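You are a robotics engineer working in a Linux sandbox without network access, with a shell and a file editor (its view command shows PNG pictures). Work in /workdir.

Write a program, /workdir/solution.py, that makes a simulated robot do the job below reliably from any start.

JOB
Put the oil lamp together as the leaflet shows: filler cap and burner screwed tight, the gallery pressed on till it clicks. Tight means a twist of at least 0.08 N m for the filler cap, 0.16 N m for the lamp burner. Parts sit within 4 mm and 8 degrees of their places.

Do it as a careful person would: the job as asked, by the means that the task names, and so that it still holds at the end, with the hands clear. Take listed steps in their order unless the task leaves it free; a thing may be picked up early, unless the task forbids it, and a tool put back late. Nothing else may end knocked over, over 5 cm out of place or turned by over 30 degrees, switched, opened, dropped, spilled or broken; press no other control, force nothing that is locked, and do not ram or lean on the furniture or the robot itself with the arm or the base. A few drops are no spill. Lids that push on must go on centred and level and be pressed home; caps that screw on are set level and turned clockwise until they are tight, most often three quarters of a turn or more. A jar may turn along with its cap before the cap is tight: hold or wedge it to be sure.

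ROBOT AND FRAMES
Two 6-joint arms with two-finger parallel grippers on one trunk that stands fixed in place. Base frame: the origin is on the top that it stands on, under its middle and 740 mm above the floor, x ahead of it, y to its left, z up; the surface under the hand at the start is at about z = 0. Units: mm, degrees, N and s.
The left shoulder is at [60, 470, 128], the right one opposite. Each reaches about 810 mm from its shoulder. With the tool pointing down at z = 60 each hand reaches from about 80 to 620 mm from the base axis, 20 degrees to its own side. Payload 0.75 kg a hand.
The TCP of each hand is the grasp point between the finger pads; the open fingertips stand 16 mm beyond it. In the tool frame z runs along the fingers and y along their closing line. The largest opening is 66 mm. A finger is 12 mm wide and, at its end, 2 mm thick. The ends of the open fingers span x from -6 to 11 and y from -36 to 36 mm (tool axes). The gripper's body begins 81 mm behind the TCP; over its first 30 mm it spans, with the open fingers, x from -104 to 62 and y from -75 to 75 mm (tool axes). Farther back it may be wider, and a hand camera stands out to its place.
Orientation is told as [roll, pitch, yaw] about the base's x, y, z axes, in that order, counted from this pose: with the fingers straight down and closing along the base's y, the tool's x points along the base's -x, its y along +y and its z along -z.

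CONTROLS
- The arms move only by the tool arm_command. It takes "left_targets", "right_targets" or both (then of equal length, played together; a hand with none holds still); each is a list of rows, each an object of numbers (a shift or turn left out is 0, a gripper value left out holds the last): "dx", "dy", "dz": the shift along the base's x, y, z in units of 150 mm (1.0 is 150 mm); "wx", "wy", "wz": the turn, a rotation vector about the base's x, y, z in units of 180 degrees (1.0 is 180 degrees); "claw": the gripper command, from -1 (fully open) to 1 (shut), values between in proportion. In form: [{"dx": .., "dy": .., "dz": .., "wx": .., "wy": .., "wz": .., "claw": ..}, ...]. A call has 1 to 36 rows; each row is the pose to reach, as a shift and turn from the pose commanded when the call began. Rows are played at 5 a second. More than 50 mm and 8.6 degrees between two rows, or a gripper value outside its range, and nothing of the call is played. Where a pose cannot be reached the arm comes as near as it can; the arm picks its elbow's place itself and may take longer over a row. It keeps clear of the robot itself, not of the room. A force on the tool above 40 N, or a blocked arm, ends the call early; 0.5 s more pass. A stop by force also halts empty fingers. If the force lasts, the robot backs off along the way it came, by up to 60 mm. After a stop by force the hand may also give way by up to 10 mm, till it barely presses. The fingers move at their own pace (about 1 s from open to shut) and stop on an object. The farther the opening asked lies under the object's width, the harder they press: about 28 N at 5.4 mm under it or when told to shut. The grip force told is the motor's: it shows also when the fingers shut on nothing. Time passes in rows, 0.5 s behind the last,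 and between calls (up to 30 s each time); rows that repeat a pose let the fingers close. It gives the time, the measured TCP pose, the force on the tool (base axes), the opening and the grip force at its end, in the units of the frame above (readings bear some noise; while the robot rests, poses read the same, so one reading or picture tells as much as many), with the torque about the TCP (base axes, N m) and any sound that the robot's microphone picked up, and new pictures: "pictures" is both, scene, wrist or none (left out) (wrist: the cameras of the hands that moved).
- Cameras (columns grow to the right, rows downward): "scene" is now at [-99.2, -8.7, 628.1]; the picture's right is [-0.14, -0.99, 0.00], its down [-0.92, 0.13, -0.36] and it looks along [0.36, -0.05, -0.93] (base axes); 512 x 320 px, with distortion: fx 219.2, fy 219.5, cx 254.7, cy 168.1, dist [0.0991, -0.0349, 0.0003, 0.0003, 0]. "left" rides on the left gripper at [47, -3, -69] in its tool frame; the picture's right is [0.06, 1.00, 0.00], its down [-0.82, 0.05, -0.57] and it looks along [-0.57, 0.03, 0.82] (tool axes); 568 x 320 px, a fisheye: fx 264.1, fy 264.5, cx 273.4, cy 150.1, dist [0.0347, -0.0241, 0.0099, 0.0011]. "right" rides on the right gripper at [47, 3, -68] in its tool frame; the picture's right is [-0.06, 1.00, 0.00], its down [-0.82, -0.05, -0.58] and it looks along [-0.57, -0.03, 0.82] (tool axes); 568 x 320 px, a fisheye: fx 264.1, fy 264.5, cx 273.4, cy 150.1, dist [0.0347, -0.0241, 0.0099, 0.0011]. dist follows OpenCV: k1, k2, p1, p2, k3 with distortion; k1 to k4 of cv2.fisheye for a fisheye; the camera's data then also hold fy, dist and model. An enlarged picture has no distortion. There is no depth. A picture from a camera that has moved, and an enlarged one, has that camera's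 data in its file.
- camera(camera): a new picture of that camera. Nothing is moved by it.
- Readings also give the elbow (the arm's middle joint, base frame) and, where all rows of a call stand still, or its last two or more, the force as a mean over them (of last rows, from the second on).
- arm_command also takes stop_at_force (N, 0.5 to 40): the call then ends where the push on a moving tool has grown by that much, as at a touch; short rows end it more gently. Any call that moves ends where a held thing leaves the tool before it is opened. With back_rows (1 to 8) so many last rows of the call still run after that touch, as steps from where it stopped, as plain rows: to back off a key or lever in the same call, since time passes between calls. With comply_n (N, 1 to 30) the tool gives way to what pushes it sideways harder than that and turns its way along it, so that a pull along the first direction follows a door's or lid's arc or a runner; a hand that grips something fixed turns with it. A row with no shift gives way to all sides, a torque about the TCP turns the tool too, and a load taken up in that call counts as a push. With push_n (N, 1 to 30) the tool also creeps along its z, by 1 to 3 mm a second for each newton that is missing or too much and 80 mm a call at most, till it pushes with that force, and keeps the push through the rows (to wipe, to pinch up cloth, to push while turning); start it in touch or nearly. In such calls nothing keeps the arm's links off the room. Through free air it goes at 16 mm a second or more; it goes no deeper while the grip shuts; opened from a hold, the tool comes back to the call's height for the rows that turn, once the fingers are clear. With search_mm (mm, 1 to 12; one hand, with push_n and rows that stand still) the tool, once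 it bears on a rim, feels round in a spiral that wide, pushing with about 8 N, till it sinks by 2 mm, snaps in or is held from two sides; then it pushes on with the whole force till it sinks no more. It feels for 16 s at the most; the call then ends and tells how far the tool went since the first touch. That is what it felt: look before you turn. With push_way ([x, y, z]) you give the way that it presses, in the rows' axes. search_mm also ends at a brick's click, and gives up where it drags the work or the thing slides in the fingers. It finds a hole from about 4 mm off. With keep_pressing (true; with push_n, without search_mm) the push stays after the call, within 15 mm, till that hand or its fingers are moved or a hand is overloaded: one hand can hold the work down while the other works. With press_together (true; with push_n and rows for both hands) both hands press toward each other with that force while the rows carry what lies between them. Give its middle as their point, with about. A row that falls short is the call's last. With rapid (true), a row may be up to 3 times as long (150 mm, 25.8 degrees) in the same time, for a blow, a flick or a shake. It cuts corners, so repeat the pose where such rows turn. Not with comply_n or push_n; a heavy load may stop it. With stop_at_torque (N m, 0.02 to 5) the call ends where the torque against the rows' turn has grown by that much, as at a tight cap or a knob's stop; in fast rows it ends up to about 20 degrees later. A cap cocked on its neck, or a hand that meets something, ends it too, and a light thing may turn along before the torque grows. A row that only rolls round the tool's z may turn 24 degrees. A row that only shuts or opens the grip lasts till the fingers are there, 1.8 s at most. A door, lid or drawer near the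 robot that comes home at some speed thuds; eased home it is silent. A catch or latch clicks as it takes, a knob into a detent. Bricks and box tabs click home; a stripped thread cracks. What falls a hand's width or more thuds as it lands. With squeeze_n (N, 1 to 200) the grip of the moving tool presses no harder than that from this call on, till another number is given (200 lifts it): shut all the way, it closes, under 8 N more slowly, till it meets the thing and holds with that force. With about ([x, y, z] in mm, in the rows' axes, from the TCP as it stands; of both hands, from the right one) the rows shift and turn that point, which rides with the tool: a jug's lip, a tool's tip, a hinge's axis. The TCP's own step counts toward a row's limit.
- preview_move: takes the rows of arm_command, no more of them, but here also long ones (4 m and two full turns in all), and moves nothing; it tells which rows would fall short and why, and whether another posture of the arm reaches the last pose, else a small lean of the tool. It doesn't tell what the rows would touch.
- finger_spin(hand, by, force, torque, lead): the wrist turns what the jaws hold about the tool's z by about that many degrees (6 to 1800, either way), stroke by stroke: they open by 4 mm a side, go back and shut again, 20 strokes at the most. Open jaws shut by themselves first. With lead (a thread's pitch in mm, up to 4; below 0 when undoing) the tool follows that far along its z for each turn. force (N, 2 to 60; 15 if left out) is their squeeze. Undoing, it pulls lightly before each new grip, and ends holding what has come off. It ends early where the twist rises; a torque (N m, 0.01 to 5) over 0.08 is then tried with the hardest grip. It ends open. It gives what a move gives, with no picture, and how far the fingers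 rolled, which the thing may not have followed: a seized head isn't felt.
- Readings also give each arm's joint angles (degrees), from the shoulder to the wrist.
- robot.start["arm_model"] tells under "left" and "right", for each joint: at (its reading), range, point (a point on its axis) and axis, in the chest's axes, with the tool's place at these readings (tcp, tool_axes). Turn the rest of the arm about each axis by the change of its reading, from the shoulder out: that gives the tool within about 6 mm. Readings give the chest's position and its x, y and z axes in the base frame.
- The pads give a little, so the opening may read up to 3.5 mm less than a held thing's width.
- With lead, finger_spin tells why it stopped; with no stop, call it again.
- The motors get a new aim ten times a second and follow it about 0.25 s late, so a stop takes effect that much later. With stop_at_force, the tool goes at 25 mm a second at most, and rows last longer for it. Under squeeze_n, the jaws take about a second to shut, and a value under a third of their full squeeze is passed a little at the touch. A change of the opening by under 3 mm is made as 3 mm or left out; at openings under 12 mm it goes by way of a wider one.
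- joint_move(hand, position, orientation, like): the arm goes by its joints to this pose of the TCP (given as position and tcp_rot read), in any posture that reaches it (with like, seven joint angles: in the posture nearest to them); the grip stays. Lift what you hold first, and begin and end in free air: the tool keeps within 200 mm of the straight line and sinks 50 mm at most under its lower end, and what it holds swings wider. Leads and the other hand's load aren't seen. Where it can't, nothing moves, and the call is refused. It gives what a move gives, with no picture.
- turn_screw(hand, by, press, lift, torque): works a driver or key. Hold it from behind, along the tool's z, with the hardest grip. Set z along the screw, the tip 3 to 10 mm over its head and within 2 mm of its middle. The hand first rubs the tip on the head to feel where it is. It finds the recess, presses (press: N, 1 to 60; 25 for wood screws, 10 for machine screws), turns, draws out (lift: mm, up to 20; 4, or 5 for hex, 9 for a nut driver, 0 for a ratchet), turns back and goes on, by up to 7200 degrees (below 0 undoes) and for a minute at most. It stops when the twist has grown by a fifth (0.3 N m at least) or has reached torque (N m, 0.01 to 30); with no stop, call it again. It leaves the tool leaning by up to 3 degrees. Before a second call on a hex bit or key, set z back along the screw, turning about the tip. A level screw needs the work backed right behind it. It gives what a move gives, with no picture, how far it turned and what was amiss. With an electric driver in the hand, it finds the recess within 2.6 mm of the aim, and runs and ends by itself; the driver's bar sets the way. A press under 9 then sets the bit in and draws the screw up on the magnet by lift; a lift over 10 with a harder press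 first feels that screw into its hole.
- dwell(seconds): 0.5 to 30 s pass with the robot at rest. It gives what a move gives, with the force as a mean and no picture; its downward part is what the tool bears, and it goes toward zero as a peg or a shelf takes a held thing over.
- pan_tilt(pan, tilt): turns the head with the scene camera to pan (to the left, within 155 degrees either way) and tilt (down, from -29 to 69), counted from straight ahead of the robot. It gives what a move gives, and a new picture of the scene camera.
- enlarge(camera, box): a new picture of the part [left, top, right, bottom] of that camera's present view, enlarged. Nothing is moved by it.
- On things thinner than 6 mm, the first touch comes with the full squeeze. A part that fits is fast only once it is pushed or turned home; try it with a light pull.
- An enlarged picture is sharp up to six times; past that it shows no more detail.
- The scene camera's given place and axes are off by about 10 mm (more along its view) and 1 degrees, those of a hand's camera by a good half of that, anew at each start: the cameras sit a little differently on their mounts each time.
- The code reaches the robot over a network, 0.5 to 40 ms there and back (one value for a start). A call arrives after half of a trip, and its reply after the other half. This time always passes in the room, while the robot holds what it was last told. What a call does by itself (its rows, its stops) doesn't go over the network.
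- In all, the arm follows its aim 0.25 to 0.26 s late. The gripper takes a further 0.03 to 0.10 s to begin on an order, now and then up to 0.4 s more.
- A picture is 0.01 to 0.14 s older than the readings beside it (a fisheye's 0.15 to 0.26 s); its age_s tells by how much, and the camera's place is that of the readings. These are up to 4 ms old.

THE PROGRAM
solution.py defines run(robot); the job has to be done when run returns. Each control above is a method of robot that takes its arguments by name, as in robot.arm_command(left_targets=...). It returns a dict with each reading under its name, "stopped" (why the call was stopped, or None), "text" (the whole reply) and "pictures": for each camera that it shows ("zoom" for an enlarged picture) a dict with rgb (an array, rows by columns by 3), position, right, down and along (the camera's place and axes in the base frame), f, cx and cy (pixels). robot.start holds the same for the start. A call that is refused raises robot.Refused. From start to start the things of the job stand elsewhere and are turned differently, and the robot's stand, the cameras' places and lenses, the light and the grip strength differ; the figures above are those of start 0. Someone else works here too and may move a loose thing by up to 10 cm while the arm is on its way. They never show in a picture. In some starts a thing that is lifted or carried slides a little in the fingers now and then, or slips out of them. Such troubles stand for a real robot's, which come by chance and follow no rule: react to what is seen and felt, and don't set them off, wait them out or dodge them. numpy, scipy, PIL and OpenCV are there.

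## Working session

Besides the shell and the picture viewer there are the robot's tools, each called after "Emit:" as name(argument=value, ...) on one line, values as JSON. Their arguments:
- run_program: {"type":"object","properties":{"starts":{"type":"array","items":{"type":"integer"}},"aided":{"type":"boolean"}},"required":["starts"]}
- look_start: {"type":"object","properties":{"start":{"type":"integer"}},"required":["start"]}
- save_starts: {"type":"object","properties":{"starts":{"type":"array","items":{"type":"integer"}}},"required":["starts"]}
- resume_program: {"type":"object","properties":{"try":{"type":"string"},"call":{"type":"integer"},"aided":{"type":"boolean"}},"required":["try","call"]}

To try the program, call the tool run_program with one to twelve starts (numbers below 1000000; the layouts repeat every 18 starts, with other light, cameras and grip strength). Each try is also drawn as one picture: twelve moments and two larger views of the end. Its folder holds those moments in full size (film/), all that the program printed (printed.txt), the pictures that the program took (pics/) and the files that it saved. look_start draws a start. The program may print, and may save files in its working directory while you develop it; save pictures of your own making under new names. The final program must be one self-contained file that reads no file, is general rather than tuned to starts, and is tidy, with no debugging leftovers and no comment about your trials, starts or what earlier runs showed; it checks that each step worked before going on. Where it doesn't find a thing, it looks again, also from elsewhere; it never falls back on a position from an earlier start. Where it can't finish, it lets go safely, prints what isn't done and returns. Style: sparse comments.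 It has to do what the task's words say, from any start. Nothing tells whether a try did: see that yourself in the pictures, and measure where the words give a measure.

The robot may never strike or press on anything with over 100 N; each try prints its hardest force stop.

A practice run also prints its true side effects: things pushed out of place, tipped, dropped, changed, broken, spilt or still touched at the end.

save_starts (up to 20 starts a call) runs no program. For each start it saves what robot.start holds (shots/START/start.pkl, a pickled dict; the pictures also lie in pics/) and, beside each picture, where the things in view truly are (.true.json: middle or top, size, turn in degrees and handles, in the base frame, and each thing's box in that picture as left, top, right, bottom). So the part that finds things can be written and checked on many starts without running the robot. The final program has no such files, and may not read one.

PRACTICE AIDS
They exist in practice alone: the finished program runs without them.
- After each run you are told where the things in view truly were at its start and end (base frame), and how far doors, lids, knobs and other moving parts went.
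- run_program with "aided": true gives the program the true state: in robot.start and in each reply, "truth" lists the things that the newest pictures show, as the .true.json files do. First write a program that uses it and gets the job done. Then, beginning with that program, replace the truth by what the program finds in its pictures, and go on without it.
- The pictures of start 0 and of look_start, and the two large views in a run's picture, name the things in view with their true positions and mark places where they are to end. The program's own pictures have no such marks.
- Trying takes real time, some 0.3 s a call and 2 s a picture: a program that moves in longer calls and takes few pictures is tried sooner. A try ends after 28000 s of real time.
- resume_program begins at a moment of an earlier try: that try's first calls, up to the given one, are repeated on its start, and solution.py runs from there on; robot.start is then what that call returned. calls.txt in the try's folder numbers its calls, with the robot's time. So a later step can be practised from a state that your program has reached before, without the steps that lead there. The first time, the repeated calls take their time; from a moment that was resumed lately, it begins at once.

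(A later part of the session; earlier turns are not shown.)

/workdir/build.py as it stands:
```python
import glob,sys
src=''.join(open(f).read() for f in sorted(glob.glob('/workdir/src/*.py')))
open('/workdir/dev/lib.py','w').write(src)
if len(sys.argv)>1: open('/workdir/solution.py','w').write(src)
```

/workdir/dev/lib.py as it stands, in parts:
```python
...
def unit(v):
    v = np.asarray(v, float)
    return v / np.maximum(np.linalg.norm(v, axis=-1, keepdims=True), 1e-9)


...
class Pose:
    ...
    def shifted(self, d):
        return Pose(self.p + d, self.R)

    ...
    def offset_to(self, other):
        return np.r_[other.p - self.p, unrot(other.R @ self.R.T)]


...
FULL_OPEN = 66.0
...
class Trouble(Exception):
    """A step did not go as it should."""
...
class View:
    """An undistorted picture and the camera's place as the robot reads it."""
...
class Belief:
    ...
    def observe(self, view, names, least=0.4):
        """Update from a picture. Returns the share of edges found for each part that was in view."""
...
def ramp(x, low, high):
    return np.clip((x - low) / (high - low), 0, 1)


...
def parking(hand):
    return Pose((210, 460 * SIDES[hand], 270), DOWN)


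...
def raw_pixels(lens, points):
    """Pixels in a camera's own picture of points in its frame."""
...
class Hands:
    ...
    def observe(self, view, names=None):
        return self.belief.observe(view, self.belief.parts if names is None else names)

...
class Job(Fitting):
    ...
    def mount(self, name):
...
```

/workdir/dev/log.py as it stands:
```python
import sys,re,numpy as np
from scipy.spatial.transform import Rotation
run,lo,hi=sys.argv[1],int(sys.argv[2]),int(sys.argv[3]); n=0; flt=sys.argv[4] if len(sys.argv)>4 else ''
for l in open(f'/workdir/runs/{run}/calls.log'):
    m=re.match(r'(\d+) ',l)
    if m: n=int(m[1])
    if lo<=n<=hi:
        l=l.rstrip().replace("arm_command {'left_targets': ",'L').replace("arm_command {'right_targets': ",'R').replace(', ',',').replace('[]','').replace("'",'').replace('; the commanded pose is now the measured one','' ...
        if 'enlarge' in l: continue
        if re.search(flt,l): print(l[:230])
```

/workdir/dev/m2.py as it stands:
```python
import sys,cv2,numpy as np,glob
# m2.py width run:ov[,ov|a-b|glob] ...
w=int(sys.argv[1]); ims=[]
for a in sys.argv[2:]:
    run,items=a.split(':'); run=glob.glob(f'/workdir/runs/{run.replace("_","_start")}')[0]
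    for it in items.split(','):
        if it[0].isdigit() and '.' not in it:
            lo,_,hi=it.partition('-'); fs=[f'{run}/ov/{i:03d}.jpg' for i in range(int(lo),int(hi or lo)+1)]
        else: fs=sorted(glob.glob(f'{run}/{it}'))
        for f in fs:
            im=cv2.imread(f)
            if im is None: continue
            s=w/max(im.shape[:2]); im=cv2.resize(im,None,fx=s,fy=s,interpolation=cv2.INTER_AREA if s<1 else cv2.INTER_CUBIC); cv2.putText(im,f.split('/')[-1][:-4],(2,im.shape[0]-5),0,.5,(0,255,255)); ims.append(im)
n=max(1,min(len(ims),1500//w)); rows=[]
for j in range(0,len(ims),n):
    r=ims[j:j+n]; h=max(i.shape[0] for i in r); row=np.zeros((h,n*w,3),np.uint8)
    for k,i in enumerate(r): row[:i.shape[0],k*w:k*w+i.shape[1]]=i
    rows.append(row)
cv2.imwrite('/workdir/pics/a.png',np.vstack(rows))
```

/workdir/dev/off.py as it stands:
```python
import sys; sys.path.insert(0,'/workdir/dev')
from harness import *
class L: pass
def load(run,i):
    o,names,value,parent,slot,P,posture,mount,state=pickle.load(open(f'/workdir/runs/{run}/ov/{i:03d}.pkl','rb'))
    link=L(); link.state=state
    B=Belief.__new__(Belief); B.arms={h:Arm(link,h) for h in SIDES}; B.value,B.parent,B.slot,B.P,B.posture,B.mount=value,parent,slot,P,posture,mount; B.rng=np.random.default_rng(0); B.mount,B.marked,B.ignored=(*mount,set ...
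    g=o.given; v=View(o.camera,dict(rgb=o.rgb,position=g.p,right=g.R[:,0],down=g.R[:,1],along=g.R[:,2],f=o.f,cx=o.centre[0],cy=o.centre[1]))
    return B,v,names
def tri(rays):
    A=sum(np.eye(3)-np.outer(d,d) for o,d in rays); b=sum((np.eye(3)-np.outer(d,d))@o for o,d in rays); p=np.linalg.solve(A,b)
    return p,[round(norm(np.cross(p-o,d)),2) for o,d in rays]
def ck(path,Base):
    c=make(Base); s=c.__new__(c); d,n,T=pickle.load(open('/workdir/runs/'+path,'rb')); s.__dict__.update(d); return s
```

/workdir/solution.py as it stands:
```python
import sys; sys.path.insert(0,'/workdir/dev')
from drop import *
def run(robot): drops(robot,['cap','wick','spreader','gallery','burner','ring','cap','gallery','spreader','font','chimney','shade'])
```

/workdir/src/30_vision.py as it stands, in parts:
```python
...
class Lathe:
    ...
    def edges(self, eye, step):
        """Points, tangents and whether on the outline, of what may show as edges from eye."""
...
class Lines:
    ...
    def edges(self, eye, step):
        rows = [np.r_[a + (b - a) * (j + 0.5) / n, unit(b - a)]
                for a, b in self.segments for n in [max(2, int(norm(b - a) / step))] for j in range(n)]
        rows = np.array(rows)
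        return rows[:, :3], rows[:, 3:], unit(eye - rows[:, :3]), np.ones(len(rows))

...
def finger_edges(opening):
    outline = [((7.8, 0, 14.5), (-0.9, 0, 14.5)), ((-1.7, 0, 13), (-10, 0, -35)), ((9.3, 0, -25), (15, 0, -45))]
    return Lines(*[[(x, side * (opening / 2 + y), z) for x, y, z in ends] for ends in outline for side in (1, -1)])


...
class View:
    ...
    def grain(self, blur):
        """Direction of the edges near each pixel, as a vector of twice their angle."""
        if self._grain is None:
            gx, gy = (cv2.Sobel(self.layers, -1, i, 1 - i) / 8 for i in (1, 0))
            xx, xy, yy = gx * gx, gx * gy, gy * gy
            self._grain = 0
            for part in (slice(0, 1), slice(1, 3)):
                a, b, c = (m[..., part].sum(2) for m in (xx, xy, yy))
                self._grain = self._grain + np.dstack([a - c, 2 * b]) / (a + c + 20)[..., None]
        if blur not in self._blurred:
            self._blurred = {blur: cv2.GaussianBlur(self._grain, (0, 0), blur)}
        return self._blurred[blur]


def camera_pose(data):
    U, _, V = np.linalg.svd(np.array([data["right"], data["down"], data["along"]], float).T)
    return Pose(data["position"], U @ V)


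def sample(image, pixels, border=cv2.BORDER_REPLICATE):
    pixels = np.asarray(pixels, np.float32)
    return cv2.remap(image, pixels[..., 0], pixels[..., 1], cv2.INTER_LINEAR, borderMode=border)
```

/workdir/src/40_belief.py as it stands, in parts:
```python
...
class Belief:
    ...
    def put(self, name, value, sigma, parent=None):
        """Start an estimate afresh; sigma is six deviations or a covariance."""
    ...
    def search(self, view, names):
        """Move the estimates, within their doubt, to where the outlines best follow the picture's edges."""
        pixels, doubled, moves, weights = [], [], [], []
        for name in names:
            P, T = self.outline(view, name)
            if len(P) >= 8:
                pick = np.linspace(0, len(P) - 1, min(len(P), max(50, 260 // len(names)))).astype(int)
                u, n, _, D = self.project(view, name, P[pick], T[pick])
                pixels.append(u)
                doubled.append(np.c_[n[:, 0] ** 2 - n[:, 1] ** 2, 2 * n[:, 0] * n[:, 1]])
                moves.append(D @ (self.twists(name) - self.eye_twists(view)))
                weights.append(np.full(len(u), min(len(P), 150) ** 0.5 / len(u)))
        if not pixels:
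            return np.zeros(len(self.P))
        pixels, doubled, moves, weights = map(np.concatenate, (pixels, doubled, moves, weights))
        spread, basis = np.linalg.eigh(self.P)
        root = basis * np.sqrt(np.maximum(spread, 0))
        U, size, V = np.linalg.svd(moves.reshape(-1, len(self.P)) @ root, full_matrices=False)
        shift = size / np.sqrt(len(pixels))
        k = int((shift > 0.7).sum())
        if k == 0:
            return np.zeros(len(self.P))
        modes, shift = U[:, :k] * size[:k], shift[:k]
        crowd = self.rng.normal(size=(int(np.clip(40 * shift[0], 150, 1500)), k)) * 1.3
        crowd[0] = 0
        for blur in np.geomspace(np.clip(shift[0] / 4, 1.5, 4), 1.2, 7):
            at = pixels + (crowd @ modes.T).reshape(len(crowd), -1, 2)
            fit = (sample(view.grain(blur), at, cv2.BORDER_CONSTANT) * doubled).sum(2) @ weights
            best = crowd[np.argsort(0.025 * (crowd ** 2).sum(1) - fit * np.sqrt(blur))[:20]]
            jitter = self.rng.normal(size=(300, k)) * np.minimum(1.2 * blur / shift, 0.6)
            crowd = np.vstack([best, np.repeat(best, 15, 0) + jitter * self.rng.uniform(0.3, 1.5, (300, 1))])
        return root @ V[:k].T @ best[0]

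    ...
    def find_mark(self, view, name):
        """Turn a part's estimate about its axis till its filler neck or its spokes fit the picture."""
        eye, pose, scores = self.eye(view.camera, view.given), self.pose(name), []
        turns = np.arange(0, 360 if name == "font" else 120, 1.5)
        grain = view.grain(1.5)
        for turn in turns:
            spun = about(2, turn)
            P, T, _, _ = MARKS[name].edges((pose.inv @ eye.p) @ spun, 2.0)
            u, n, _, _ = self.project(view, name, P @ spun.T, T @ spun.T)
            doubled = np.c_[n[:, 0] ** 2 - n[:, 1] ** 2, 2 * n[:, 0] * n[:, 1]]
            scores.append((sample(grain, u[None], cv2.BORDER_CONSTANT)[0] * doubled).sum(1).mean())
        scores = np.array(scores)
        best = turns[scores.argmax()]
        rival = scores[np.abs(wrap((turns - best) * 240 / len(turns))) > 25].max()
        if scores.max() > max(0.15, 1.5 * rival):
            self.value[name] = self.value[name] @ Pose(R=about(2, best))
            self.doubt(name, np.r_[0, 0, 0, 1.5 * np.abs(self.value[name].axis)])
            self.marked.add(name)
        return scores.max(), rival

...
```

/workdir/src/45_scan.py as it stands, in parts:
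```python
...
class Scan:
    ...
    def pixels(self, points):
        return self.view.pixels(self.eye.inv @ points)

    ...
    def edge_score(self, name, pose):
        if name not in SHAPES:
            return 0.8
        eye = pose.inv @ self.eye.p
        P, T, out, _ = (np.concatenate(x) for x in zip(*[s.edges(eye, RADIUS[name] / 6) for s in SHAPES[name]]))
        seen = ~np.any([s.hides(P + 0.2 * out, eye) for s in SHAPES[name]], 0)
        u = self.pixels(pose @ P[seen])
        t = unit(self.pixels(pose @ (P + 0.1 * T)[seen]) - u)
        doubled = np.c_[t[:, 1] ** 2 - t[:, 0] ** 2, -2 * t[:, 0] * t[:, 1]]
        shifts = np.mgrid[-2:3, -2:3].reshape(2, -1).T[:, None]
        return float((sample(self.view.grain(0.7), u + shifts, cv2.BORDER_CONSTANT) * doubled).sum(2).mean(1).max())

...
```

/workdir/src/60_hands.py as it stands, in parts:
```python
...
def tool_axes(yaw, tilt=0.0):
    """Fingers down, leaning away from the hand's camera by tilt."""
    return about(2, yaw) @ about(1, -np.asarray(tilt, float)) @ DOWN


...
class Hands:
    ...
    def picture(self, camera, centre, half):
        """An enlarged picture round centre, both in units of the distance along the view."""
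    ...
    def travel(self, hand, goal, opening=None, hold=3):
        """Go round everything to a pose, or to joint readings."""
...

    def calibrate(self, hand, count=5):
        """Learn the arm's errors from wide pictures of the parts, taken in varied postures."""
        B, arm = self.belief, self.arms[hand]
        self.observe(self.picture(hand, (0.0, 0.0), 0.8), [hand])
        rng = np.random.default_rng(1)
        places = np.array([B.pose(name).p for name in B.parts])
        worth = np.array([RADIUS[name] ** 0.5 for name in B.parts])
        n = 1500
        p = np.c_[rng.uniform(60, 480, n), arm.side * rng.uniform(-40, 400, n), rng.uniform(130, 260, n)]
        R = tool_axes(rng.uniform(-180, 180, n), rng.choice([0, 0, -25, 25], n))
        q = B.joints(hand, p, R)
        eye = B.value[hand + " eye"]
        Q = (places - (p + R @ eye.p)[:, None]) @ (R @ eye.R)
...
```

```bash
cd /workdir && head -8 runs/040_start3/printed.txt; python3 dev/log.py 040_start3 0 75 | cut -c1-170; python3 dev/m2.py 375 040_3:2-21
```

```text
   [34] bearings 59s
   errs {'sta': [7.0, 1.0], 'fon': [8.0, 1.0], 'cap': [7.0, 0.0], 'bur': [1.0, 1.0], 'rin': [8.0, 1.0], 'wic': [10.0, -1.0], 'spr': [9.0, -0.0], 'gal': [7.0, -1.0], 'chi': [8.0, -1.0], 'sha': [7.0, -2.0]}
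      truth [279.0, -64.0, 8.0] t0 est [285.5 -63.8   7.5] t0 ov14
   [35] grasp cap left 0
Trying again: the fingers missed the cap.
   [49] ov16
      truth [279.0, -63.0, 8.0] t0 est [278.9 -65.    7.5] t0 ov16
   [54] grasp cap left 0
1 L11} 2.8 [213.2,457.8,267.2] [0.2,0.2,0.0] F [6.3,-1.2,4.7] T [-0.04,-0.26,0.04] o 66.1 0.1 
2 R11} 5.5 [212.6,-459.5,268.4] [-0.4,0.2,0.2] F [5.5,2.4,4.5] T [0.1,-0.3,0.0] o 66.1 0.1 
3 pan_tilt {pan: 0.0,tilt: 69.0} 
   ov1 scene f640 sta89 sha80
   ov2 scene f640 sta90 fon85 cap91 bur86 rin84 wic78 spr89 gal73 chi73 sha80
   ov3 left f355 lef67
11 L14} 15.0 [219.0,158.5,260.8] [0.0,0.1,-39.2] F [-3.5,7.7,-6.5] T [-0.26,-0.08,-0.07] o 66.1 0.1 
   ov4 left f267 sta90 fon87 cap86 rin93 wic85 spr86 gal72 chi72 sha72
13 L13} 18.6 [242.9,300.7,251.1] [0.1,-24.8,-86.8] F [5.1,-3.1,5.2] T [0.12,0.1,-0.06] o 66.1 0.1 
   ov5 left f267 sta92 fon88 cap85 bur77 rin92 wic72 spr89 gal68 sha84
15 L15} 22.6 [462.5,235.4,173.7] [1.0,-24.4,-146.8] F [7.0,-3.0,3.0] T [0.12,0.19,-0.08] o 66.1 0.1 
   ov6 left f267 sta85 cap80 rin84 wic61 spr98 chi48
17 L17} 26.9 [327.9,171.3,130.3] [-0.6,-0.5,146.9] F [2.4,-0.8,4.4] T [0.12,0.24,0.05] o 66.1 0.0 
   ov7 left f267 sta89 fon57 rin40 spr85
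19 L13} 30.4 [146.6,266.0,255.7] [0.2,24.2,178.3] F [2.2,-6.8,4.4] T [-0.22,0.06,-0.11] o 66.1 0.1 
   ov8 left f267 sta74 fon70 rin85 spr73
21 L18} 34.9 [219.1,412.9,266.0] [6.2,4.0,-50.9] F [1.0,-1.1,-4.6] T [-0.08,-0.29,-0.02] o 66.1 0.1 
22 L8} 37.0 [211.1,463.9,277.4] [0.2,2.0,2.8] F [0.9,-1.0,-4.7] T [0.02,-0.2,-0.01] o 66.1 0.2 
   ov9 right f355 rig97
24 R19} 41.6 [360.0,-136.7,215.6] [0.0,-0.2,105.0] F [-8.0,-9.2,-5.7] T [0.16,-0.23,-0.01] o 66.1 0.0 
   ov10 right f267 sta80 fon81 cap100 rin74 wic36 spr92 gal92 chi69 sha86
26 R14} 45.6 [294.9,-366.1,226.3] [0.3,-24.6,39.1] F [5.4,2.2,3.1] T [-0.13,0.09,0.01] o 66.1 0.0 
   ov11 right f267 sta87 cap87 bur74 gal77 chi83 sha75
28 R17} 49.9 [126.3,-66.2,133.1] [-0.1,-25.2,65.4] F [-0.5,1.1,4.2] T [-0.25,0.04,-0.07] o 66.1 0.0 
   ov12 right f267 sta93 fon84 cap91 rin83 wic78 spr92 chi59
30 R18} 54.4 [303.5,-150.2,236.5] [20.6,9.1,-50.1] F [3.7,4.6,0.0] T [0.17,-0.22,-0.03] o 66.1 0.1 
31 R12} 57.3 [375.8,-224.0,244.2] [0.5,25.5,-115.0] F [6.0,5.2,1.2] T [0.04,-0.25,-0.01] o 66.1 0.0 
   ov13 right f267 sta94 cap97 bur77 wic43 spr81 gal91 chi60 sha74
33 R16} 61.4 [221.6,28.2,181.1] [0.5,0.0,-42.6] F [4.3,14.2,5.6] T [-0.22,0.15,-0.01] o 66.1 0.0 
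   ov14 right f267 sta99 cap90 bur68 rin89 wic78 spr81 gal80 chi75 sha75
# grasp cap
36 R17} 66.0 [205.2,-451.5,266.2] [3.6,1.1,3.3] F [5.3,0.8,4.0] T [0.0,-0.23,-0.09] o 66.1 0.0 
37 L22} 71.0 [282.2,-56.3,87.9] [0.8,-1.2,34.2] F [-6.9,17.9,-2.2] T [0.18,0.09,0.01] o 66.1 0.0 
   ov15 left f1101 cap94
40 L11} 74.0 [274.8,-61.6,51.8] [0.4,-0.6,33.6] F [-0.6,0.3,3.2] T [0.27,0.03,0.0] o 39.1 0.2 
   ov16 left f869 cap94
42 L1} 75.1 [273.8,-59.3,42.4] [1.0,-0.8,33.6] F [0.2,0.4,0.1] T [0.01,0.0,-0.01] o 39.1 0.0 
43 L1} 75.9 [273.7,-59.2,42.4] [1.0,-0.8,33.6] F [-3.3,9.8,-0.1] T [-0.06,0.02,0.0] o 39.1 0.1 
44 L1} 76.6 [273.7,-59.3,42.3] [1.0,-0.8,33.6] F [0.3,1.8,2.1] T [0.2,0.15,0.04] o 39.1 0.0 
45 L1} 77.3 [273.7,-59.3,39.7] [1.2,-0.8,33.6] F [-6.2,18.6,-1.1] T [0.1,0.11,0.04] o 39.1 0.0 
46 L1} 78.0 [275.5,-61.6,39.1] [0.4,-0.8,33.6] F [3.1,-8.5,3.3] T [0.2,0.16,0.01] o 39.1 0.1 
47 L1} 78.8 [274.9,-59.9,33.0] [0.7,-0.9,33.5] F [3.7,-10.2,2.3] T [0.22,0.2,0.01] o 39.1 0.0 
48 L1} 79.5 [274.9,-60.1,32.7] [0.6,-0.9,33.5] F [2.8,-3.9,2.8] T [0.21,0.15,0.0] o 39.1 0.0 
49 L2,squeeze_n: 200} 80.4 [275.3,-59.5,32.7] [0.5,-1.0,33.5] F [8.2,-18.6,6.0] T [0.27,0.17,-0.01] o 0.0 26.4 
# recover 16 step() |   File "/workdir/dev/drop.py",line 12,in step |     s.fetch(n) |     ~~~~~~~^^^ |   File "/workdir/dev/lib.py",line 1859,in fetch |     return self.
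50 L1} 81.2 [275.3,-59.5,32.7] [0.4,-1.0,33.5] F [6.1,-17.1,6.4] T [0.25,0.11,0.04] o 0.0 26.2 
51 L2} 82.9 [275.2,-59.6,32.4] [0.1,-0.9,33.5] F [6.1,-17.0,5.4] T [0.17,0.19,0.01] o 16.0 0.1 
52 L11} 85.7 [274.4,-55.5,85.9] [0.2,-1.1,33.7] F [-0.1,3.2,-5.5] T [-0.28,-0.02,0.02] o 16.0 0.1 
53 R1} 86.4 [202.6,-451.1,265.0] [3.6,1.5,3.9] F [3.4,0.0,4.8] T [0.02,0.14,0.01] o 66.1 0.1 
# grasp cap
55 L7} 88.5 [274.2,-58.7,88.2] [0.6,-1.1,48.6] F [-1.7,5.7,-0.7] T [0.19,0.12,-0.06] o 66.1 0.2 
   ov17 left f1120 cap95
58 L11} 91.5 [278.0,-62.1,52.2] [0.0,-1.1,48.8] F [1.9,-4.7,4.3] T [0.23,0.14,-0.02] o 39.1 0.0 
   ov18 left f868 cap93
60 L1} 92.5 [276.4,-61.4,46.4] [0.4,-1.2,48.8] F [2.8,-7.5,3.9] T [0.22,0.18,-0.02] o 39.1 0.0 
61 L1} 93.2 [275.6,-60.9,43.0] [0.5,-1.3,48.8] F [3.4,-7.3,3.2] T [0.19,0.18,0.02] o 39.1 0.0 
62 L1} 93.9 [275.5,-60.4,40.6] [0.6,-1.3,48.8] F [1.2,-1.1,2.2] T [0.19,0.13,-0.04] o 39.1 0.2 
63 L1} 94.7 [275.6,-61.3,40.2] [0.3,-1.2,48.8] F [2.4,-5.8,2.6] T [0.22,0.2,-0.03] o 39.1 0.1 
64 L1} 95.4 [275.7,-61.7,39.1] [0.2,-1.2,48.8] F [3.0,-6.6,3.8] T [0.19,0.17,-0.03] o 39.1 0.0 
65 L1} 96.1 [275.0,-61.5,37.1] [0.3,-1.2,48.8] F [3.3,-7.5,3.6] T [0.21,0.16,-0.01] o 39.1 0.1 
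66 L1} 96.8 [274.7,-61.2,33.8] [0.4,-1.2,48.8] F [2.8,-6.5,3.4] T [0.19,0.16,-0.03] o 39.1 0.0 
67 L1} 97.6 [274.8,-61.5,33.4] [0.3,-1.2,48.8] F [2.3,-5.4,3.7] T [0.24,0.14,0.03] o 39.1 0.1 
68 L1} 98.4 [274.5,-61.0,31.1] [0.6,-1.3,48.8] F [-7.2,16.5,-0.8] T [-0.22,-0.12,-0.02] o 39.1 0.1 
69 L2,squeeze_n: 200} 99.3 [274.5,-61.2,29.9] [0.6,-1.3,48.8] F [3.9,-7.9,0.8] T [0.11,0.12,-0.01] o 0.0 25.6 
# recover 18 step() |   File "/workdir/dev/drop.py",line 12,in step |     s.fetch(n) |     ~~~~~~~^^^ |   File "/workdir/dev/lib.py",line 1859,in fetch |     return self.
70 L1} 100.1 [274.0,-61.4,28.6] [0.5,-1.3,48.8] F [5.4,-12.0,1.7] T [0.26,0.13,-0.03] o 0.0 25.4 
71 L2} 101.0 [274.0,-60.6,25.3] [0.6,-1.4,48.8] F [6.3,-14.8,0.4] T [0.23,0.14,0.0] o 16.0 0.0 
72 L11} 103.7 [273.3,-58.9,76.8] [0.9,-1.4,49.0] F [-1.6,4.2,-6.3] T [-0.26,-0.19,0.03] o 16.0 0.1 
73 R1} 104.5 [201.9,-450.6,263.8] [3.6,1.6,4.1] F [3.9,-0.4,3.4] T [0.0,-0.02,-0.06] o 66.1 0.0 
   ov19 scene f746 sta92 cap100 wic24 spr54 gal83 sha86
# grasp cap
```

View /workdir/pics/a.png

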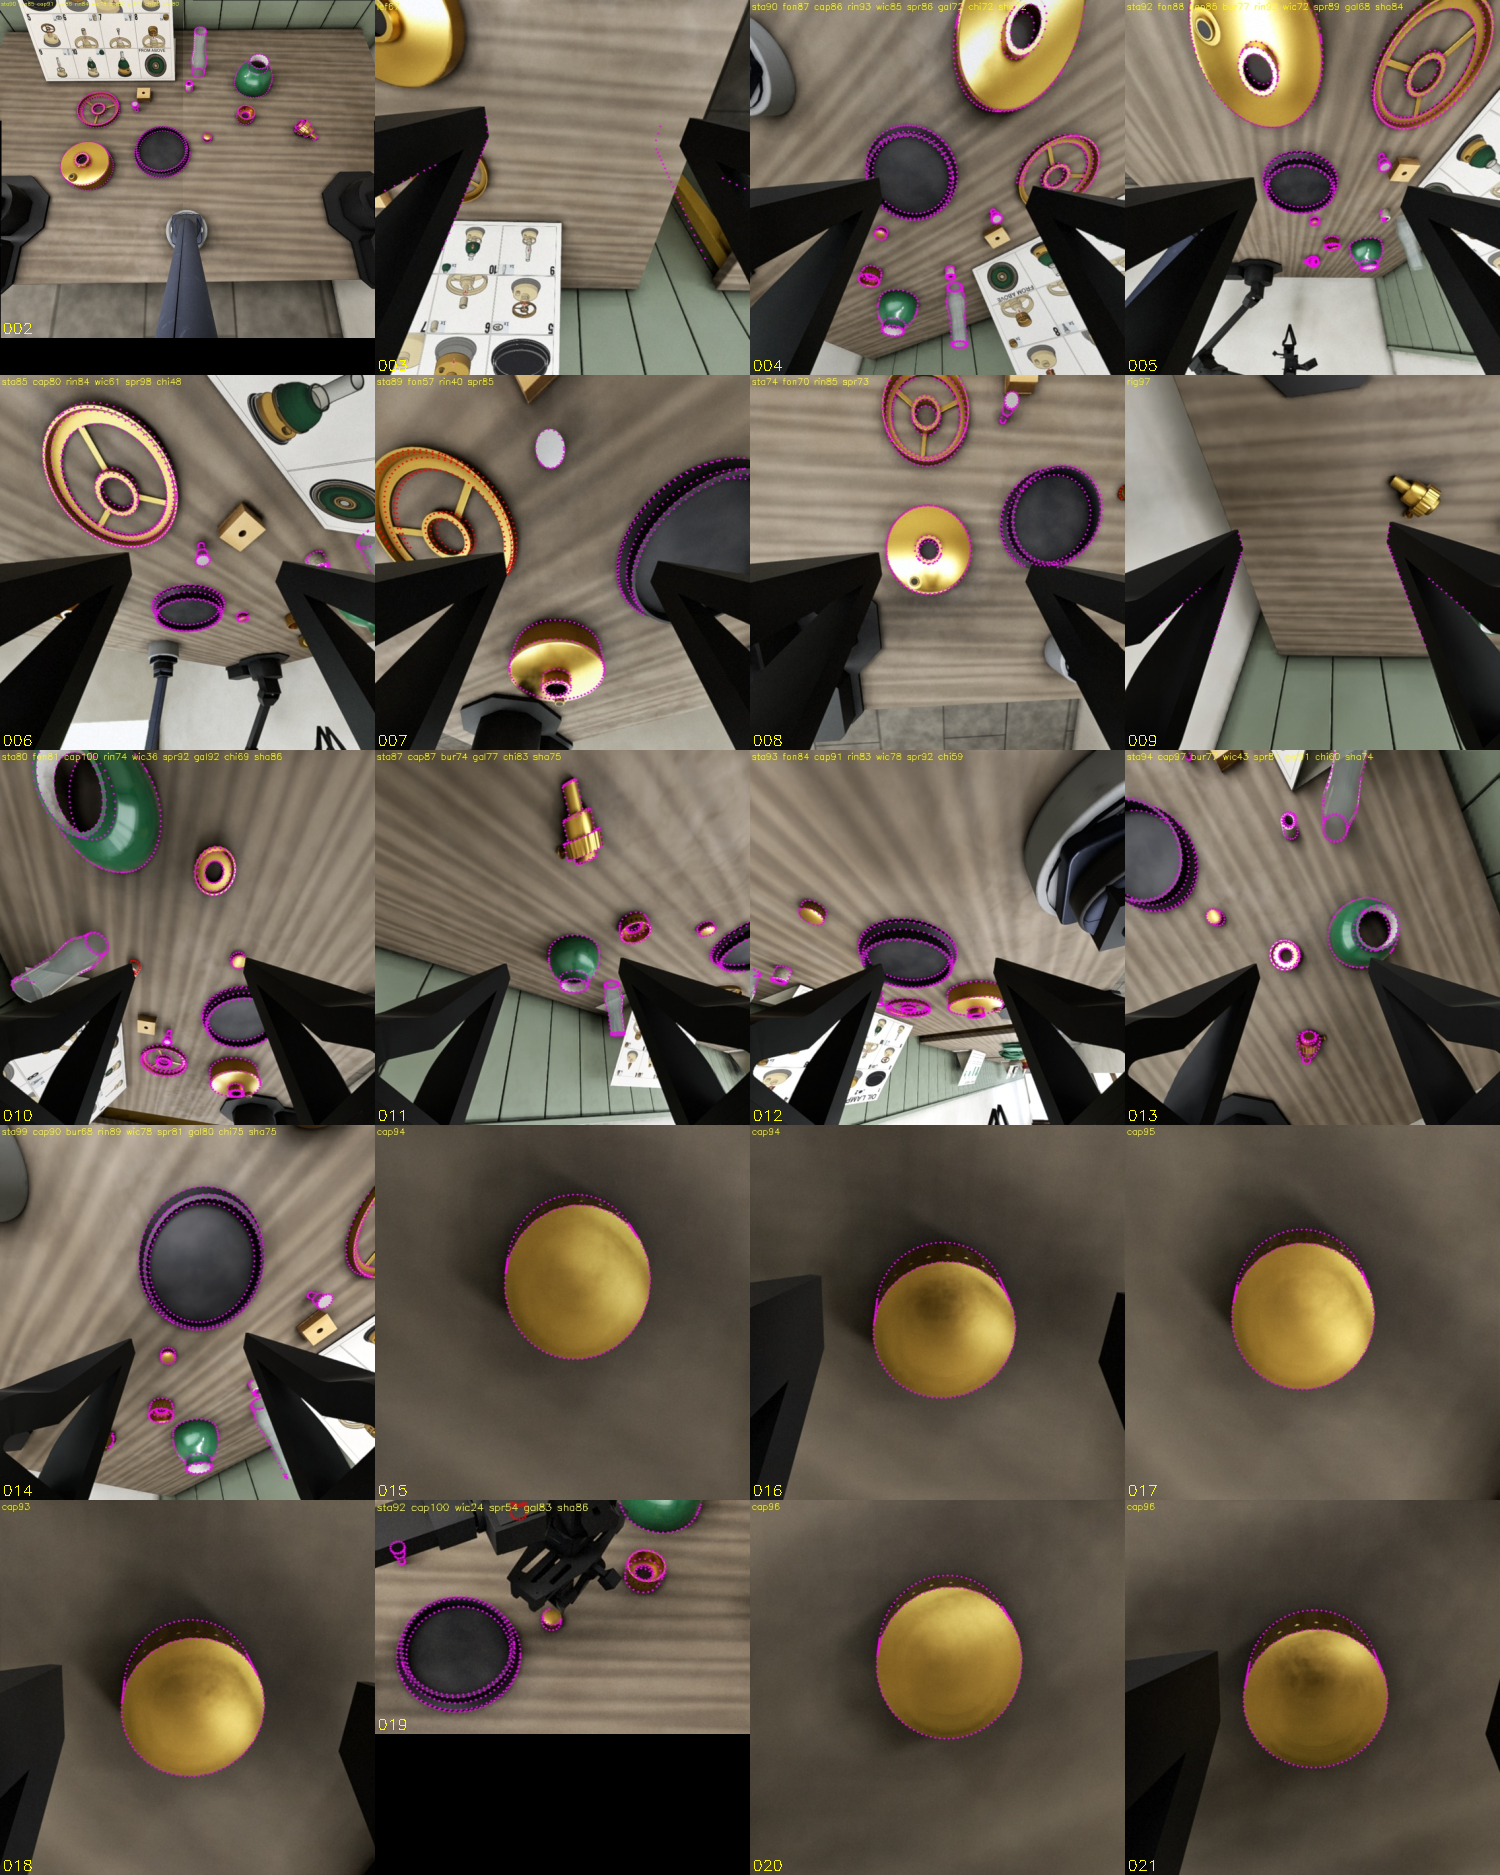

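Emit:
save_starts(starts=[100,101,102,103,104,105,106,107,108,109,110,111,112,113,114,115,116,117,118,119])

```text
shots/100: start.pkl, pics/000_scene.true.json, pics/000_right.true.json, pics/000_left.true.json
shots/101: start.pkl, pics/000_scene.true.json, pics/000_right.true.json, pics/000_left.true.json
shots/102: start.pkl, pics/000_scene.true.json, pics/000_right.true.json, pics/000_left.true.json
shots/103: start.pkl, pics/000_scene.true.json, pics/000_right.true.json, pics/000_left.true.json
shots/104: start.pkl, pics/000_scene.true.json, pics/000_right.true.json, pics/000_left.true.json
shots/105: start.pkl, pics/000_scene.true.json, pics/000_right.true.json, pics/000_left.true.json
shots/106: start.pkl, pics/000_scene.true.json, pics/000_right.true.json, pics/000_left.true.json
shots/107: start.pkl, pics/000_scene.true.json, pics/000_right.true.json, pics/000_left.true.json
shots/108: start.pkl, pics/000_scene.true.json, pics/000_right.true.json, pics/000_left.true.json
shots/109: start.pkl, pics/000_scene.true.json, pics/000_right.true.json, pics/000_left.true.json
shots/110: start.pkl, pics/000_scene.true.json, pics/000_right.true.json, pics/000_left.true.json
shots/111: start.pkl, pics/000_scene.true.json, pics/000_right.true.json, pics/000_left.true.json
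shots/112: start.pkl, pics/000_scene.true.json, pics/000_right.true.json, pics/000_left.true.json
shots/113: start.pkl, pics/000_scene.true.json, pics/000_right.true.json, pics/000_left.true.json
shots/114: start.pkl, pics/000_scene.true.json, pics/000_right.true.json, pics/000_left.true.json
shots/115: start.pkl, pics/000_scene.true.json, pics/000_right.true.json, pics/000_left.true.json
shots/116: start.pkl, pics/000_scene.true.json, pics/000_right.true.json, pics/000_left.true.json
shots/117: start.pkl, pics/000_scene.true.json, pics/000_right.true.json, pics/000_left.true.json
shots/118: start.pkl, pics/000_scene.true.json, pics/000_right.true.json, pics/000_left.true.json
shots/119: start.pkl, pics/000_scene.true.json, pics/000_right.true.json, pics/000_left.true.json
```

```bash
cd /workdir && grep -h " lef[0-9]\| rig[0-9]" runs/03[89]*/calls.log runs/040*/calls.log | awk '{printf "%s ", $4}'; cat > dev/f1.py <<'EOF'
from off import *
import glob
def view(start,h):
    L=start['pictures'][h]; f=355.; u,v=np.meshgrid(np.arange(568),np.arange(568))
    px=raw_pixels(L,np.dstack([(u-283.5)/f,(v-283.5)/f,1+0*u])).astype(np.float32)
    d=dict(L); d.update(rgb=cv2.remap(L['rgb'],px[...,0],px[...,1],cv2.INTER_CUBIC,borderMode=cv2.BORDER_REPLICATE),f=f,cx=283.5,cy=283.5); return View(h,d)
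class R:
    class Refused(Exception): pass
for f in sorted(glob.glob('/workdir/shots/*/start.pkl'),key=lambda s:int(s.split('/')[3])):
    R.start=pickle.load(open(f,'rb')); o=f.split('/')[3]
    for h in SIDES:
        v=view(R.start,h); res=[]
        for dz in (0,-12,12,-24,24):
            J=Job(R); B=J.belief; B.value[h+' eye']=B.value[h+' eye'].shifted(Z*dz)
            s=J.observe(v,[h])[h]; res.append((s,B.mount[h].offset_to(B.value[h+' eye'])))
        b=max(res,key=lambda r:r[0]); o+=f" | {' '.join('%3.0f'%(100*r[0]) for r in res)} {b[1][:3]}"
    print(o,flush=True)
EOF
cd dev; timeout 550 python3 f1.py
```

```text
lef99 rig100 lef99 rig94 lef99 rig100 lef99 rig98 lef96 rig98 lef100 rig99 lef98 rig100 lef96 rig99 lef67 rig97 lef99 rig99 lef99 rig85 0 |  98  99  54  99  50 [ 0.1 -0.7 -9.1] |  98  98  86  81  58 [ 2.2 -2.8 -6.7]
1 | 100 100 100  83  94 [ 2.4 -2.4 -1.9] |  97  72  98  75  95 [-3.9  0.6  8.7]
2 | 100 100 100  85  82 [ 2.6  3.7 -3.5] |  79  83  95  44  96 [-5.5  5.2 14.8]
3 |  51  59  58  54  24 [  3.4   5.5 -34.3] |  99  99  99  82  80 [ 6.9 -0.4 -9.3]
4 | 100  98 100  87  94 [ 2.8 -0.7  0.8] |  99  68  86  42  71 [-0.1  3.5  2.5]
5 |  87  80  98  59  94 [-5.2 -1.9  8.2] |  98  98  97  79  77 [-1.9 -1.  -1.3]
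6 | 100 100 100  78  84 [ 3.2 -0.1 -5.3] |  97  98  97  73  80 [ 6.2 -1.4 -6. ]
7 |  96  64  92  53  44 [-5.4  0.   9.7] |  99  99  88  99  82 [ 2.   3.2 -9.4]
8 |  98  97  92  80  92 [ 2.5 -0.9 -5.7] |  89  65  98  72  94 [-7.  -2.1  8.3]
9 |  97  84  80  96  89 [ 3.6 -0.8  1.6] |  99  99  95  81  92 [ 2.9 -3.  -8.1]
10 |  98  98  99  87  72 [ 2.9  2.  -3.7] |  91  99  76  99  80 [ -2.6   2.7 -16.3]
11 |  99  99  98  57  81 [ 0.7 -3.1 -1.7] |  99  99  78  99  58 [  5.4   2.  -14.3]
12 |  96  72  92  56  87 [-4.2  4.6  2.6] |  99  72  90  61  93 [-4.3 -1.3  3.4]
13 |  94  97  72  95  52 [  6.1   0.9 -12.9] |  98  84  98  67  85 [-1.5 -1.2  6.2]
14 |  99  90  99  77  91 [-0.6 -0.5  3.7] |  80  77 100  68  94 [-6.2  2.9  5.8]
15 |  74  51  96  64  96 [-5.5  0.1 12.2] |  97  97  97  77  89 [1.5 1.1 0.7]
16 | 100  85  99  51  97 [-1.5  3.2  3.4] |  99  74 100  80  92 [-0.7  1.   3.1]
17 |  94  99  80  86  79 [ 6.5  2.3 -9.7] |  99 100  98  84  98 [ 1.5 -1.8  4.5]
100 |  97  97  76  98  80 [  4.8  -0.2 -10.3] | 100 100  93  59  81 [-4.1 -2.6 -3.6]
101 |  92  92  78  77  92 [-2.8 -0.3 -2.5] | 100 100 100  72  76 [ 1.9  2.6 -3.5]
102 |  99  99  83  82  93 [ 0.7 -3.2 -5.1] |  99  99  73  93  91 [ 2.2  2.5 -8.4]
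103 |  99  70  90  49  81 [3.4 5.3 1.4] |  96  96  93  79  88 [ 2.9 -0.7 -8.8]
104 |  99  99  99  35  89 [-7.3  1.8 -1.9] |  99  99  63  99  66 [  8.4  -4.1 -10.7]
105 |  98  97  97  77  74 [-0.6  0.3 -2.8] |  99  64  96  55  92 [-5.9  0.1  4.1]
106 |  97  77  98  64  99 [-1.2  1.7 12.8] | 100 100  84  70  85 [-2.9 -1.4 -1.7]
107 |  99  99  99  69  93 [-0.4 -1.3  2. ] |  94  94  51  94  49 [  7.4  -3.3 -13.6]
108 | 100 100  82  71  91 [-2.8 -2.1 -3.9] | 100  82 100  99  63 [ 4.8 -3.7  3.7]
109 | 100 100 100  77  87 [-2.3 -0.5 -0.4] |  99  98  99  58  85 [-3.6  2.5 -2.2]
110 |  96  95  98  64  85 [ 3.9 -5.7 -4.5] |  97  97  97  78  79 [ 0.6 -2.2  2.1]
111 | 100  74 100  48  95 [-5.  -1.5  7.5] |  93  90  93  73  78 [-0.7  1.8 -1. ]
112 |  47  54  90  57  99 [-10.9   2.    9. ] |  98  97  93  72  87 [ 1.1  3.6 -3.9]
113 |  99  70  99  60  85 [-4.6  4.3  2.9] |  99  97  98  83  98 [ 0.9 -1.7  3.7]
114 | 100 100 100  78  90 [-1.6  0.4 -1.4] |  98  98  72  60  64 [ 5.6  6.9 -6. ]
115 |  85  51  91  46  93 [-5.6 -0.5 14.3] | 100 100 100  89  70 [ 4.8 -3.6 -6.2]
116 |  99  99  98  77  87 [ 0.4 -1.6 -6.9] | 100  96  99  63  69 [-0.   1.7  1.2]
117 |  96  97  96  59  90 [-2.3 -2.  -2.8] |  94  83  97  61  96 [-0.1 -0.1 10.2]
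118 |  87  30  96  59  98 [-7.6 -1.   9.6] |  98  97  97  82  61 [ 3.3 -1.1  0.7]
119 |  95  96  98  80  72 [ 3.7  0.9 -7. ] |  97  98  97  65  47 [ 1.2 -3.8 -6.4]
```

```bash
cd /workdir && python3 - <<'EOF'
def sub(f,a,b,n=1):
    s=open(f).read(); assert s.count(a)>=1,(f,a); open(f,'w').write(s.replace(a,b) if n==0 else s.replace(a,b,n))
sub('src/60_hands.py','''    def calibrate(self, hand, count=5):''','''    def find_fingers(self, hand):
        """Learn how a hand's camera sits, from the fingers in its picture. Returns the share of their edges found."""
        view, mount = self.picture(hand, (0.0, 0.0), 0.8), self.belief.mount[hand]
        P, T, _, _ = finger_edges(self.arms[hand].opening).edges(mount.p, 4.0)
        shifts = np.mgrid[-20:20:1.5, -15:15:1.5, -33:33:1.5].reshape(3, -1).T
        u, ahead = (view.pixels((points - mount.p - shifts[:, None]) @ mount.R) for points in (P, P + 0.1 * T))
        score = view.alignment(u, unit(ahead - u)[..., ::-1] * [1, -1], 3.0).mean(1)
        self.belief.put(hand + " eye", mount.shifted(shifts[score.argmax()]), [2, 2, 3, 0.6, 0.6, 0.6])
        return self.observe(view, [hand]).get(hand, 0)

    def calibrate(self, hand, count=5):''')
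sub('src/60_hands.py','''        self.observe(self.picture(hand, (0.0, 0.0), 0.8), [hand])
''','''        for yaw, least in ((0, 0.92), (-60, 0.9), (-120, 0.85), (60, 0.8)):
            if yaw:
                self.travel(hand, Pose(parking(hand).p, tool_axes(arm.side * yaw)), FULL_OPEN)
            if self.find_fingers(hand) > least:
                break
        else:
            raise Trouble(f"the {hand} hand's camera does not make out its fingers")
''')
sub('src/30_vision.py','''        return self._blurred[blur]
''','''        return self._blurred[blur]

    def alignment(self, pixels, normals, blur):
        """How well the picture's edges at these pixels lie across these normals, from -1 to 1."""
        x, y = np.moveaxis(normals, -1, 0)
        return (sample(self.grain(blur), pixels, cv2.BORDER_CONSTANT) * np.stack([x * x - y * y, 2 * x * y], -1)).sum(-1)
''')
sub('src/45_scan.py','''        doubled = np.c_[t[:, 1] ** 2 - t[:, 0] ** 2, -2 * t[:, 0] * t[:, 1]]
        shifts = np.mgrid[-2:3, -2:3].reshape(2, -1).T[:, None]
        return float((sample(self.view.grain(0.7), u + shifts, cv2.BORDER_CONSTANT) * doubled).sum(2).mean(1).max())''',
'''        shifts = np.mgrid[-2:3, -2:3].reshape(2, -1).T[:, None]
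        return float(self.view.alignment(u + shifts, t[:, ::-1] * [1, -1], 0.7).mean(1).max())''')
sub('src/40_belief.py','pixels, doubled, moves, weights = [], [], [], []','pixels, normals, moves, weights = [], [], [], []')
sub('src/40_belief.py','doubled.append(np.c_[n[:, 0] ** 2 - n[:, 1] ** 2, 2 * n[:, 0] * n[:, 1]])','normals.append(n)')
sub('src/40_belief.py','pixels, doubled, moves, weights = map(np.concatenate, (pixels, doubled, moves, weights))','pixels, normals, moves, weights = map(np.concatenate, (pixels, normals, moves, weights))')
sub('src/40_belief.py','fit = (sample(view.grain(blur), at, cv2.BORDER_CONSTANT) * doubled).sum(2) @ weights','fit = view.alignment(at, normals, blur) @ weights')
sub('src/40_belief.py','''        grain = view.grain(1.5)
''','')
sub('src/40_belief.py','''            doubled = np.c_[n[:, 0] ** 2 - n[:, 1] ** 2, 2 * n[:, 0] * n[:, 1]]
            scores.append((sample(grain, u[None], cv2.BORDER_CONSTANT)[0] * doubled).sum(1).mean())''','''            scores.append(view.alignment(u[None], n, 1.5).mean())''')
s=open('dev/f1.py').read()
s=s[:s.index('        v=view(R.start,h)')]+'''        v=view(R.start,h); J=Job(R); B=J.belief; J.picture=lambda *a:v; t=time.time()
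        s=J.find_fingers(h); o+=f" | {100*s:3.0f} {B.mount[h].offset_to(B.value[h+' eye'])[:3]}"
    print(o,flush=True)
for run in sorted(glob.glob('/workdir/runs/0[34][089]_*')):
    for l in open(run+'/calls.log'):
        w=l.split()
        if len(w)==4 and w[3][:3] in('lef','rig') and w[0][:2]=='ov':
            B,v,_=load(run.split('/')[-1],int(w[0][2:])); J.belief=B; J.arms=B.arms; h=w[1]; J.picture=lambda *a:v
            print(run[-11:],w[3],f"{100*J.find_fingers(h):3.0f} {B.mount[h].offset_to(B.value[h+' eye'])[:3]}",end=' | ')
'''
open('dev/f1.py','w').write(s)
EOF
python3 build.py; cd dev; time python3 f1.py
```

```text
0 |  98 [ 0.1 -0.9 -9.2] |  98 [ 2.2 -2.7 -6.7]
1 | 100 [ 2.4 -2.5 -1.9] |  76 [16.5 -8.4 13.4]
2 | 100 [ 2.6  3.7 -3.5] |  98 [-5.8  5.1 14.4]
3 | 100 [-14.2  -5.9   8.4] |  99 [ 6.9 -0.3 -9.3]
4 | 100 [ 2.8 -0.7  0.8] |  99 [-0.1  3.6  2.5]
5 |  98 [-5.2 -2.   8.2] |  98 [-1.9 -1.1 -1.4]
6 | 100 [ 3.2 -0.1 -5.2] |  97 [ 6.2 -1.4 -5.9]
7 |  68 [-11.   -0.7 -16. ] |  99 [ 2.   3.3 -9.4]
8 |  97 [ 2.5 -1.  -5.6] |  98 [-6.9 -2.2  8.5]
9 |  98 [ 3.5 -0.8  1.6] |  97 [ 3.  -3.1 -8.1]
10 |  98 [ 3.   2.  -3.7] |  98 [ -2.7   2.9 -16.2]
11 |  99 [ 0.7 -3.2 -1.7] |  99 [  5.4   2.1 -14.3]
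12 |  97 [-4.2  4.7  2.6] |  99 [-4.3 -1.3  3.4]
13 |  97 [  6.2   1.  -12.9] |  97 [-1.5 -1.2  6.2]
14 |  99 [-0.6 -0.7  3.8] | 100 [-6.2  3.1  5.8]
15 |  63 [ 14.3  16.  -19.8] |  97 [1.5 1.2 0.8]
16 | 100 [-1.6  3.2  3.4] |  99 [-0.8  1.   3.1]
17 |  98 [ 6.5  2.4 -9.7] |  99 [ 1.5 -2.   4.5]
100 |  97 [  4.9  -0.2 -10.3] | 100 [-4.1 -2.7 -3.6]
101 |  91 [-2.8 -0.3 -2.4] | 100 [ 1.9  2.7 -3.5]
102 |  99 [ 0.7 -3.4 -5.1] |  99 [ 2.2  2.6 -8.4]
103 |  99 [3.4 5.4 1.4] |  95 [ 2.9 -0.6 -8.7]
104 |  99 [-7.3  1.7 -2. ] |  99 [  8.4  -4.2 -10.7]
105 |  64 [ 13.3   8.9 -24.9] |  98 [-5.9  0.2  4.1]
106 |  98 [-1.5  2.5 11.6] | 100 [-2.9 -1.4 -1.7]
107 |  99 [-0.4 -1.3  2. ] |  94 [  7.4  -3.3 -13.6]
108 | 100 [-2.8 -2.1 -3.9] |  99 [ 4.8 -3.7  3.7]
109 | 100 [-2.3 -0.5 -0.4] |  98 [-3.6  2.5 -2.2]
110 |  96 [ 3.9 -5.9 -4.5] |  97 [ 0.6 -2.2  2.1]
111 | 100 [-5.  -1.5  7.5] |  93 [-0.7  1.9 -1. ]
112 |  99 [-10.9   2.    8.9] |  96 [ 1.   3.9 -4. ]
113 |  99 [-4.6  4.3  2.9] | 100 [ 0.9 -1.7  3.6]
114 | 100 [-1.5  0.3 -1.3] |  98 [ 5.6  7.1 -5.9]
115 |  81 [-12.2  -1.3 -18.2] | 100 [ 4.8 -3.6 -6.2]
116 |  99 [ 0.4 -1.6 -6.9] | 100 [0.  1.8 1.2]
117 |  97 [-2.3 -2.1 -2.8] |  96 [-0.1 -0.2 10.3]
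118 |  97 [-7.8 -1.1  9.4] |  97 [ 3.3 -1.   0.7]
119 |  96 [ 3.8  0.8 -7. ] |  97 [ 1.2 -3.9 -6.4]
038_start38 lef99  99 [ 3.9 -6.7 -6.9] | 038_start38 rig100 100 [ 1.7  2.1 -2.4] | 038_start45 lef99  99 [ 0.7  1.3 -1.9] | 038_start45 rig94  69 [17.5 -7.  16.4] | 039_start37 lef99  99 [2.4 0.9 0.1] | 039_start37 rig100 100 [ 1.4 -3.2  3.2] | 039_start37 lef99  99 [2.5 0.9 0.1] | 039_start37 rig98  99 [ 1.4 -3.1  3.1] | 039_start47 lef96  99 [-1.   1.9  3.6] | 039_start47 rig98  98 [ 2.9 -5.7 -2.5] | 039_start49 lef100  99 [ 1.3 -0.6 -2.6] | 039_start49 rig99  99 [ 1.5  0.5 -1.9] | 039_start56 lef98  98 [ 5.1  3.7 -8. ] | 039_start56 rig100 100 [-0.7  0.7  2.5] | /040_start0 lef96  96 [ 0.2 -0.9 -9.1] | /040_start0 rig99  98 [ 2.3 -2.5 -6.8] | /040_start3 lef67  98 [-14.1  -5.7   8. ] | /040_start3 rig97  97 [ 6.9 -0.4 -9.6] | 040_start37 lef99  99 [2.4 1.  0.1] | 040_start37 rig99 100 [ 1.4 -3.2  3.2] | /040_start8 lef99  99 [ 2.7 -0.9 -6. ] | /040_start8 rig85 100 [-6.7 -2.   8.3] | 
real	1m6.810s
user	0m46.217s
sys	0m2.820s
```

```bash
cd /workdir && python3 - <<'EOF'
def sub(f,a,b,n=1):
    s=open(f).read(); assert s.count(a)>=1,(f,a); open(f,'w').write(s.replace(a,b) if n==0 else s.replace(a,b,n))
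sub('src/60_hands.py','''        u, ahead = (view.pixels((points - mount.p - shifts[:, None]) @ mount.R) for points in (P, P + 0.1 * T))
        score = view.alignment(u, unit(ahead - u)[..., ::-1] * [1, -1], 3.0).mean(1)
''','''        inward = np.sign(P) * Y - Z
        u, ahead, dark, light = (view.pixels((points - mount.p - shifts[:, None]) @ mount.R)
                                 for points in (P, P + 0.1 * T, P + inward, P - inward))
        contrast = ramp(sample(view.layers[..., 0], light) - sample(view.layers[..., 0], dark), 0, 50)
        score = (view.alignment(u, unit(ahead - u)[..., ::-1] * [1, -1], 3.0) + 2 * contrast).mean(1)
''')
EOF
python3 build.py; cd dev; python3 f1.py | tr '|' '\n' | grep -E "^ +[0-9]+ \[|start" | awk '{v=($1 ~ /start/)?$3:$1; if (v<94) print}'
```

```text
  91 [-2.8 -0.3 -2.4] 
  93 [-0.7  1.9 -1. ]
```

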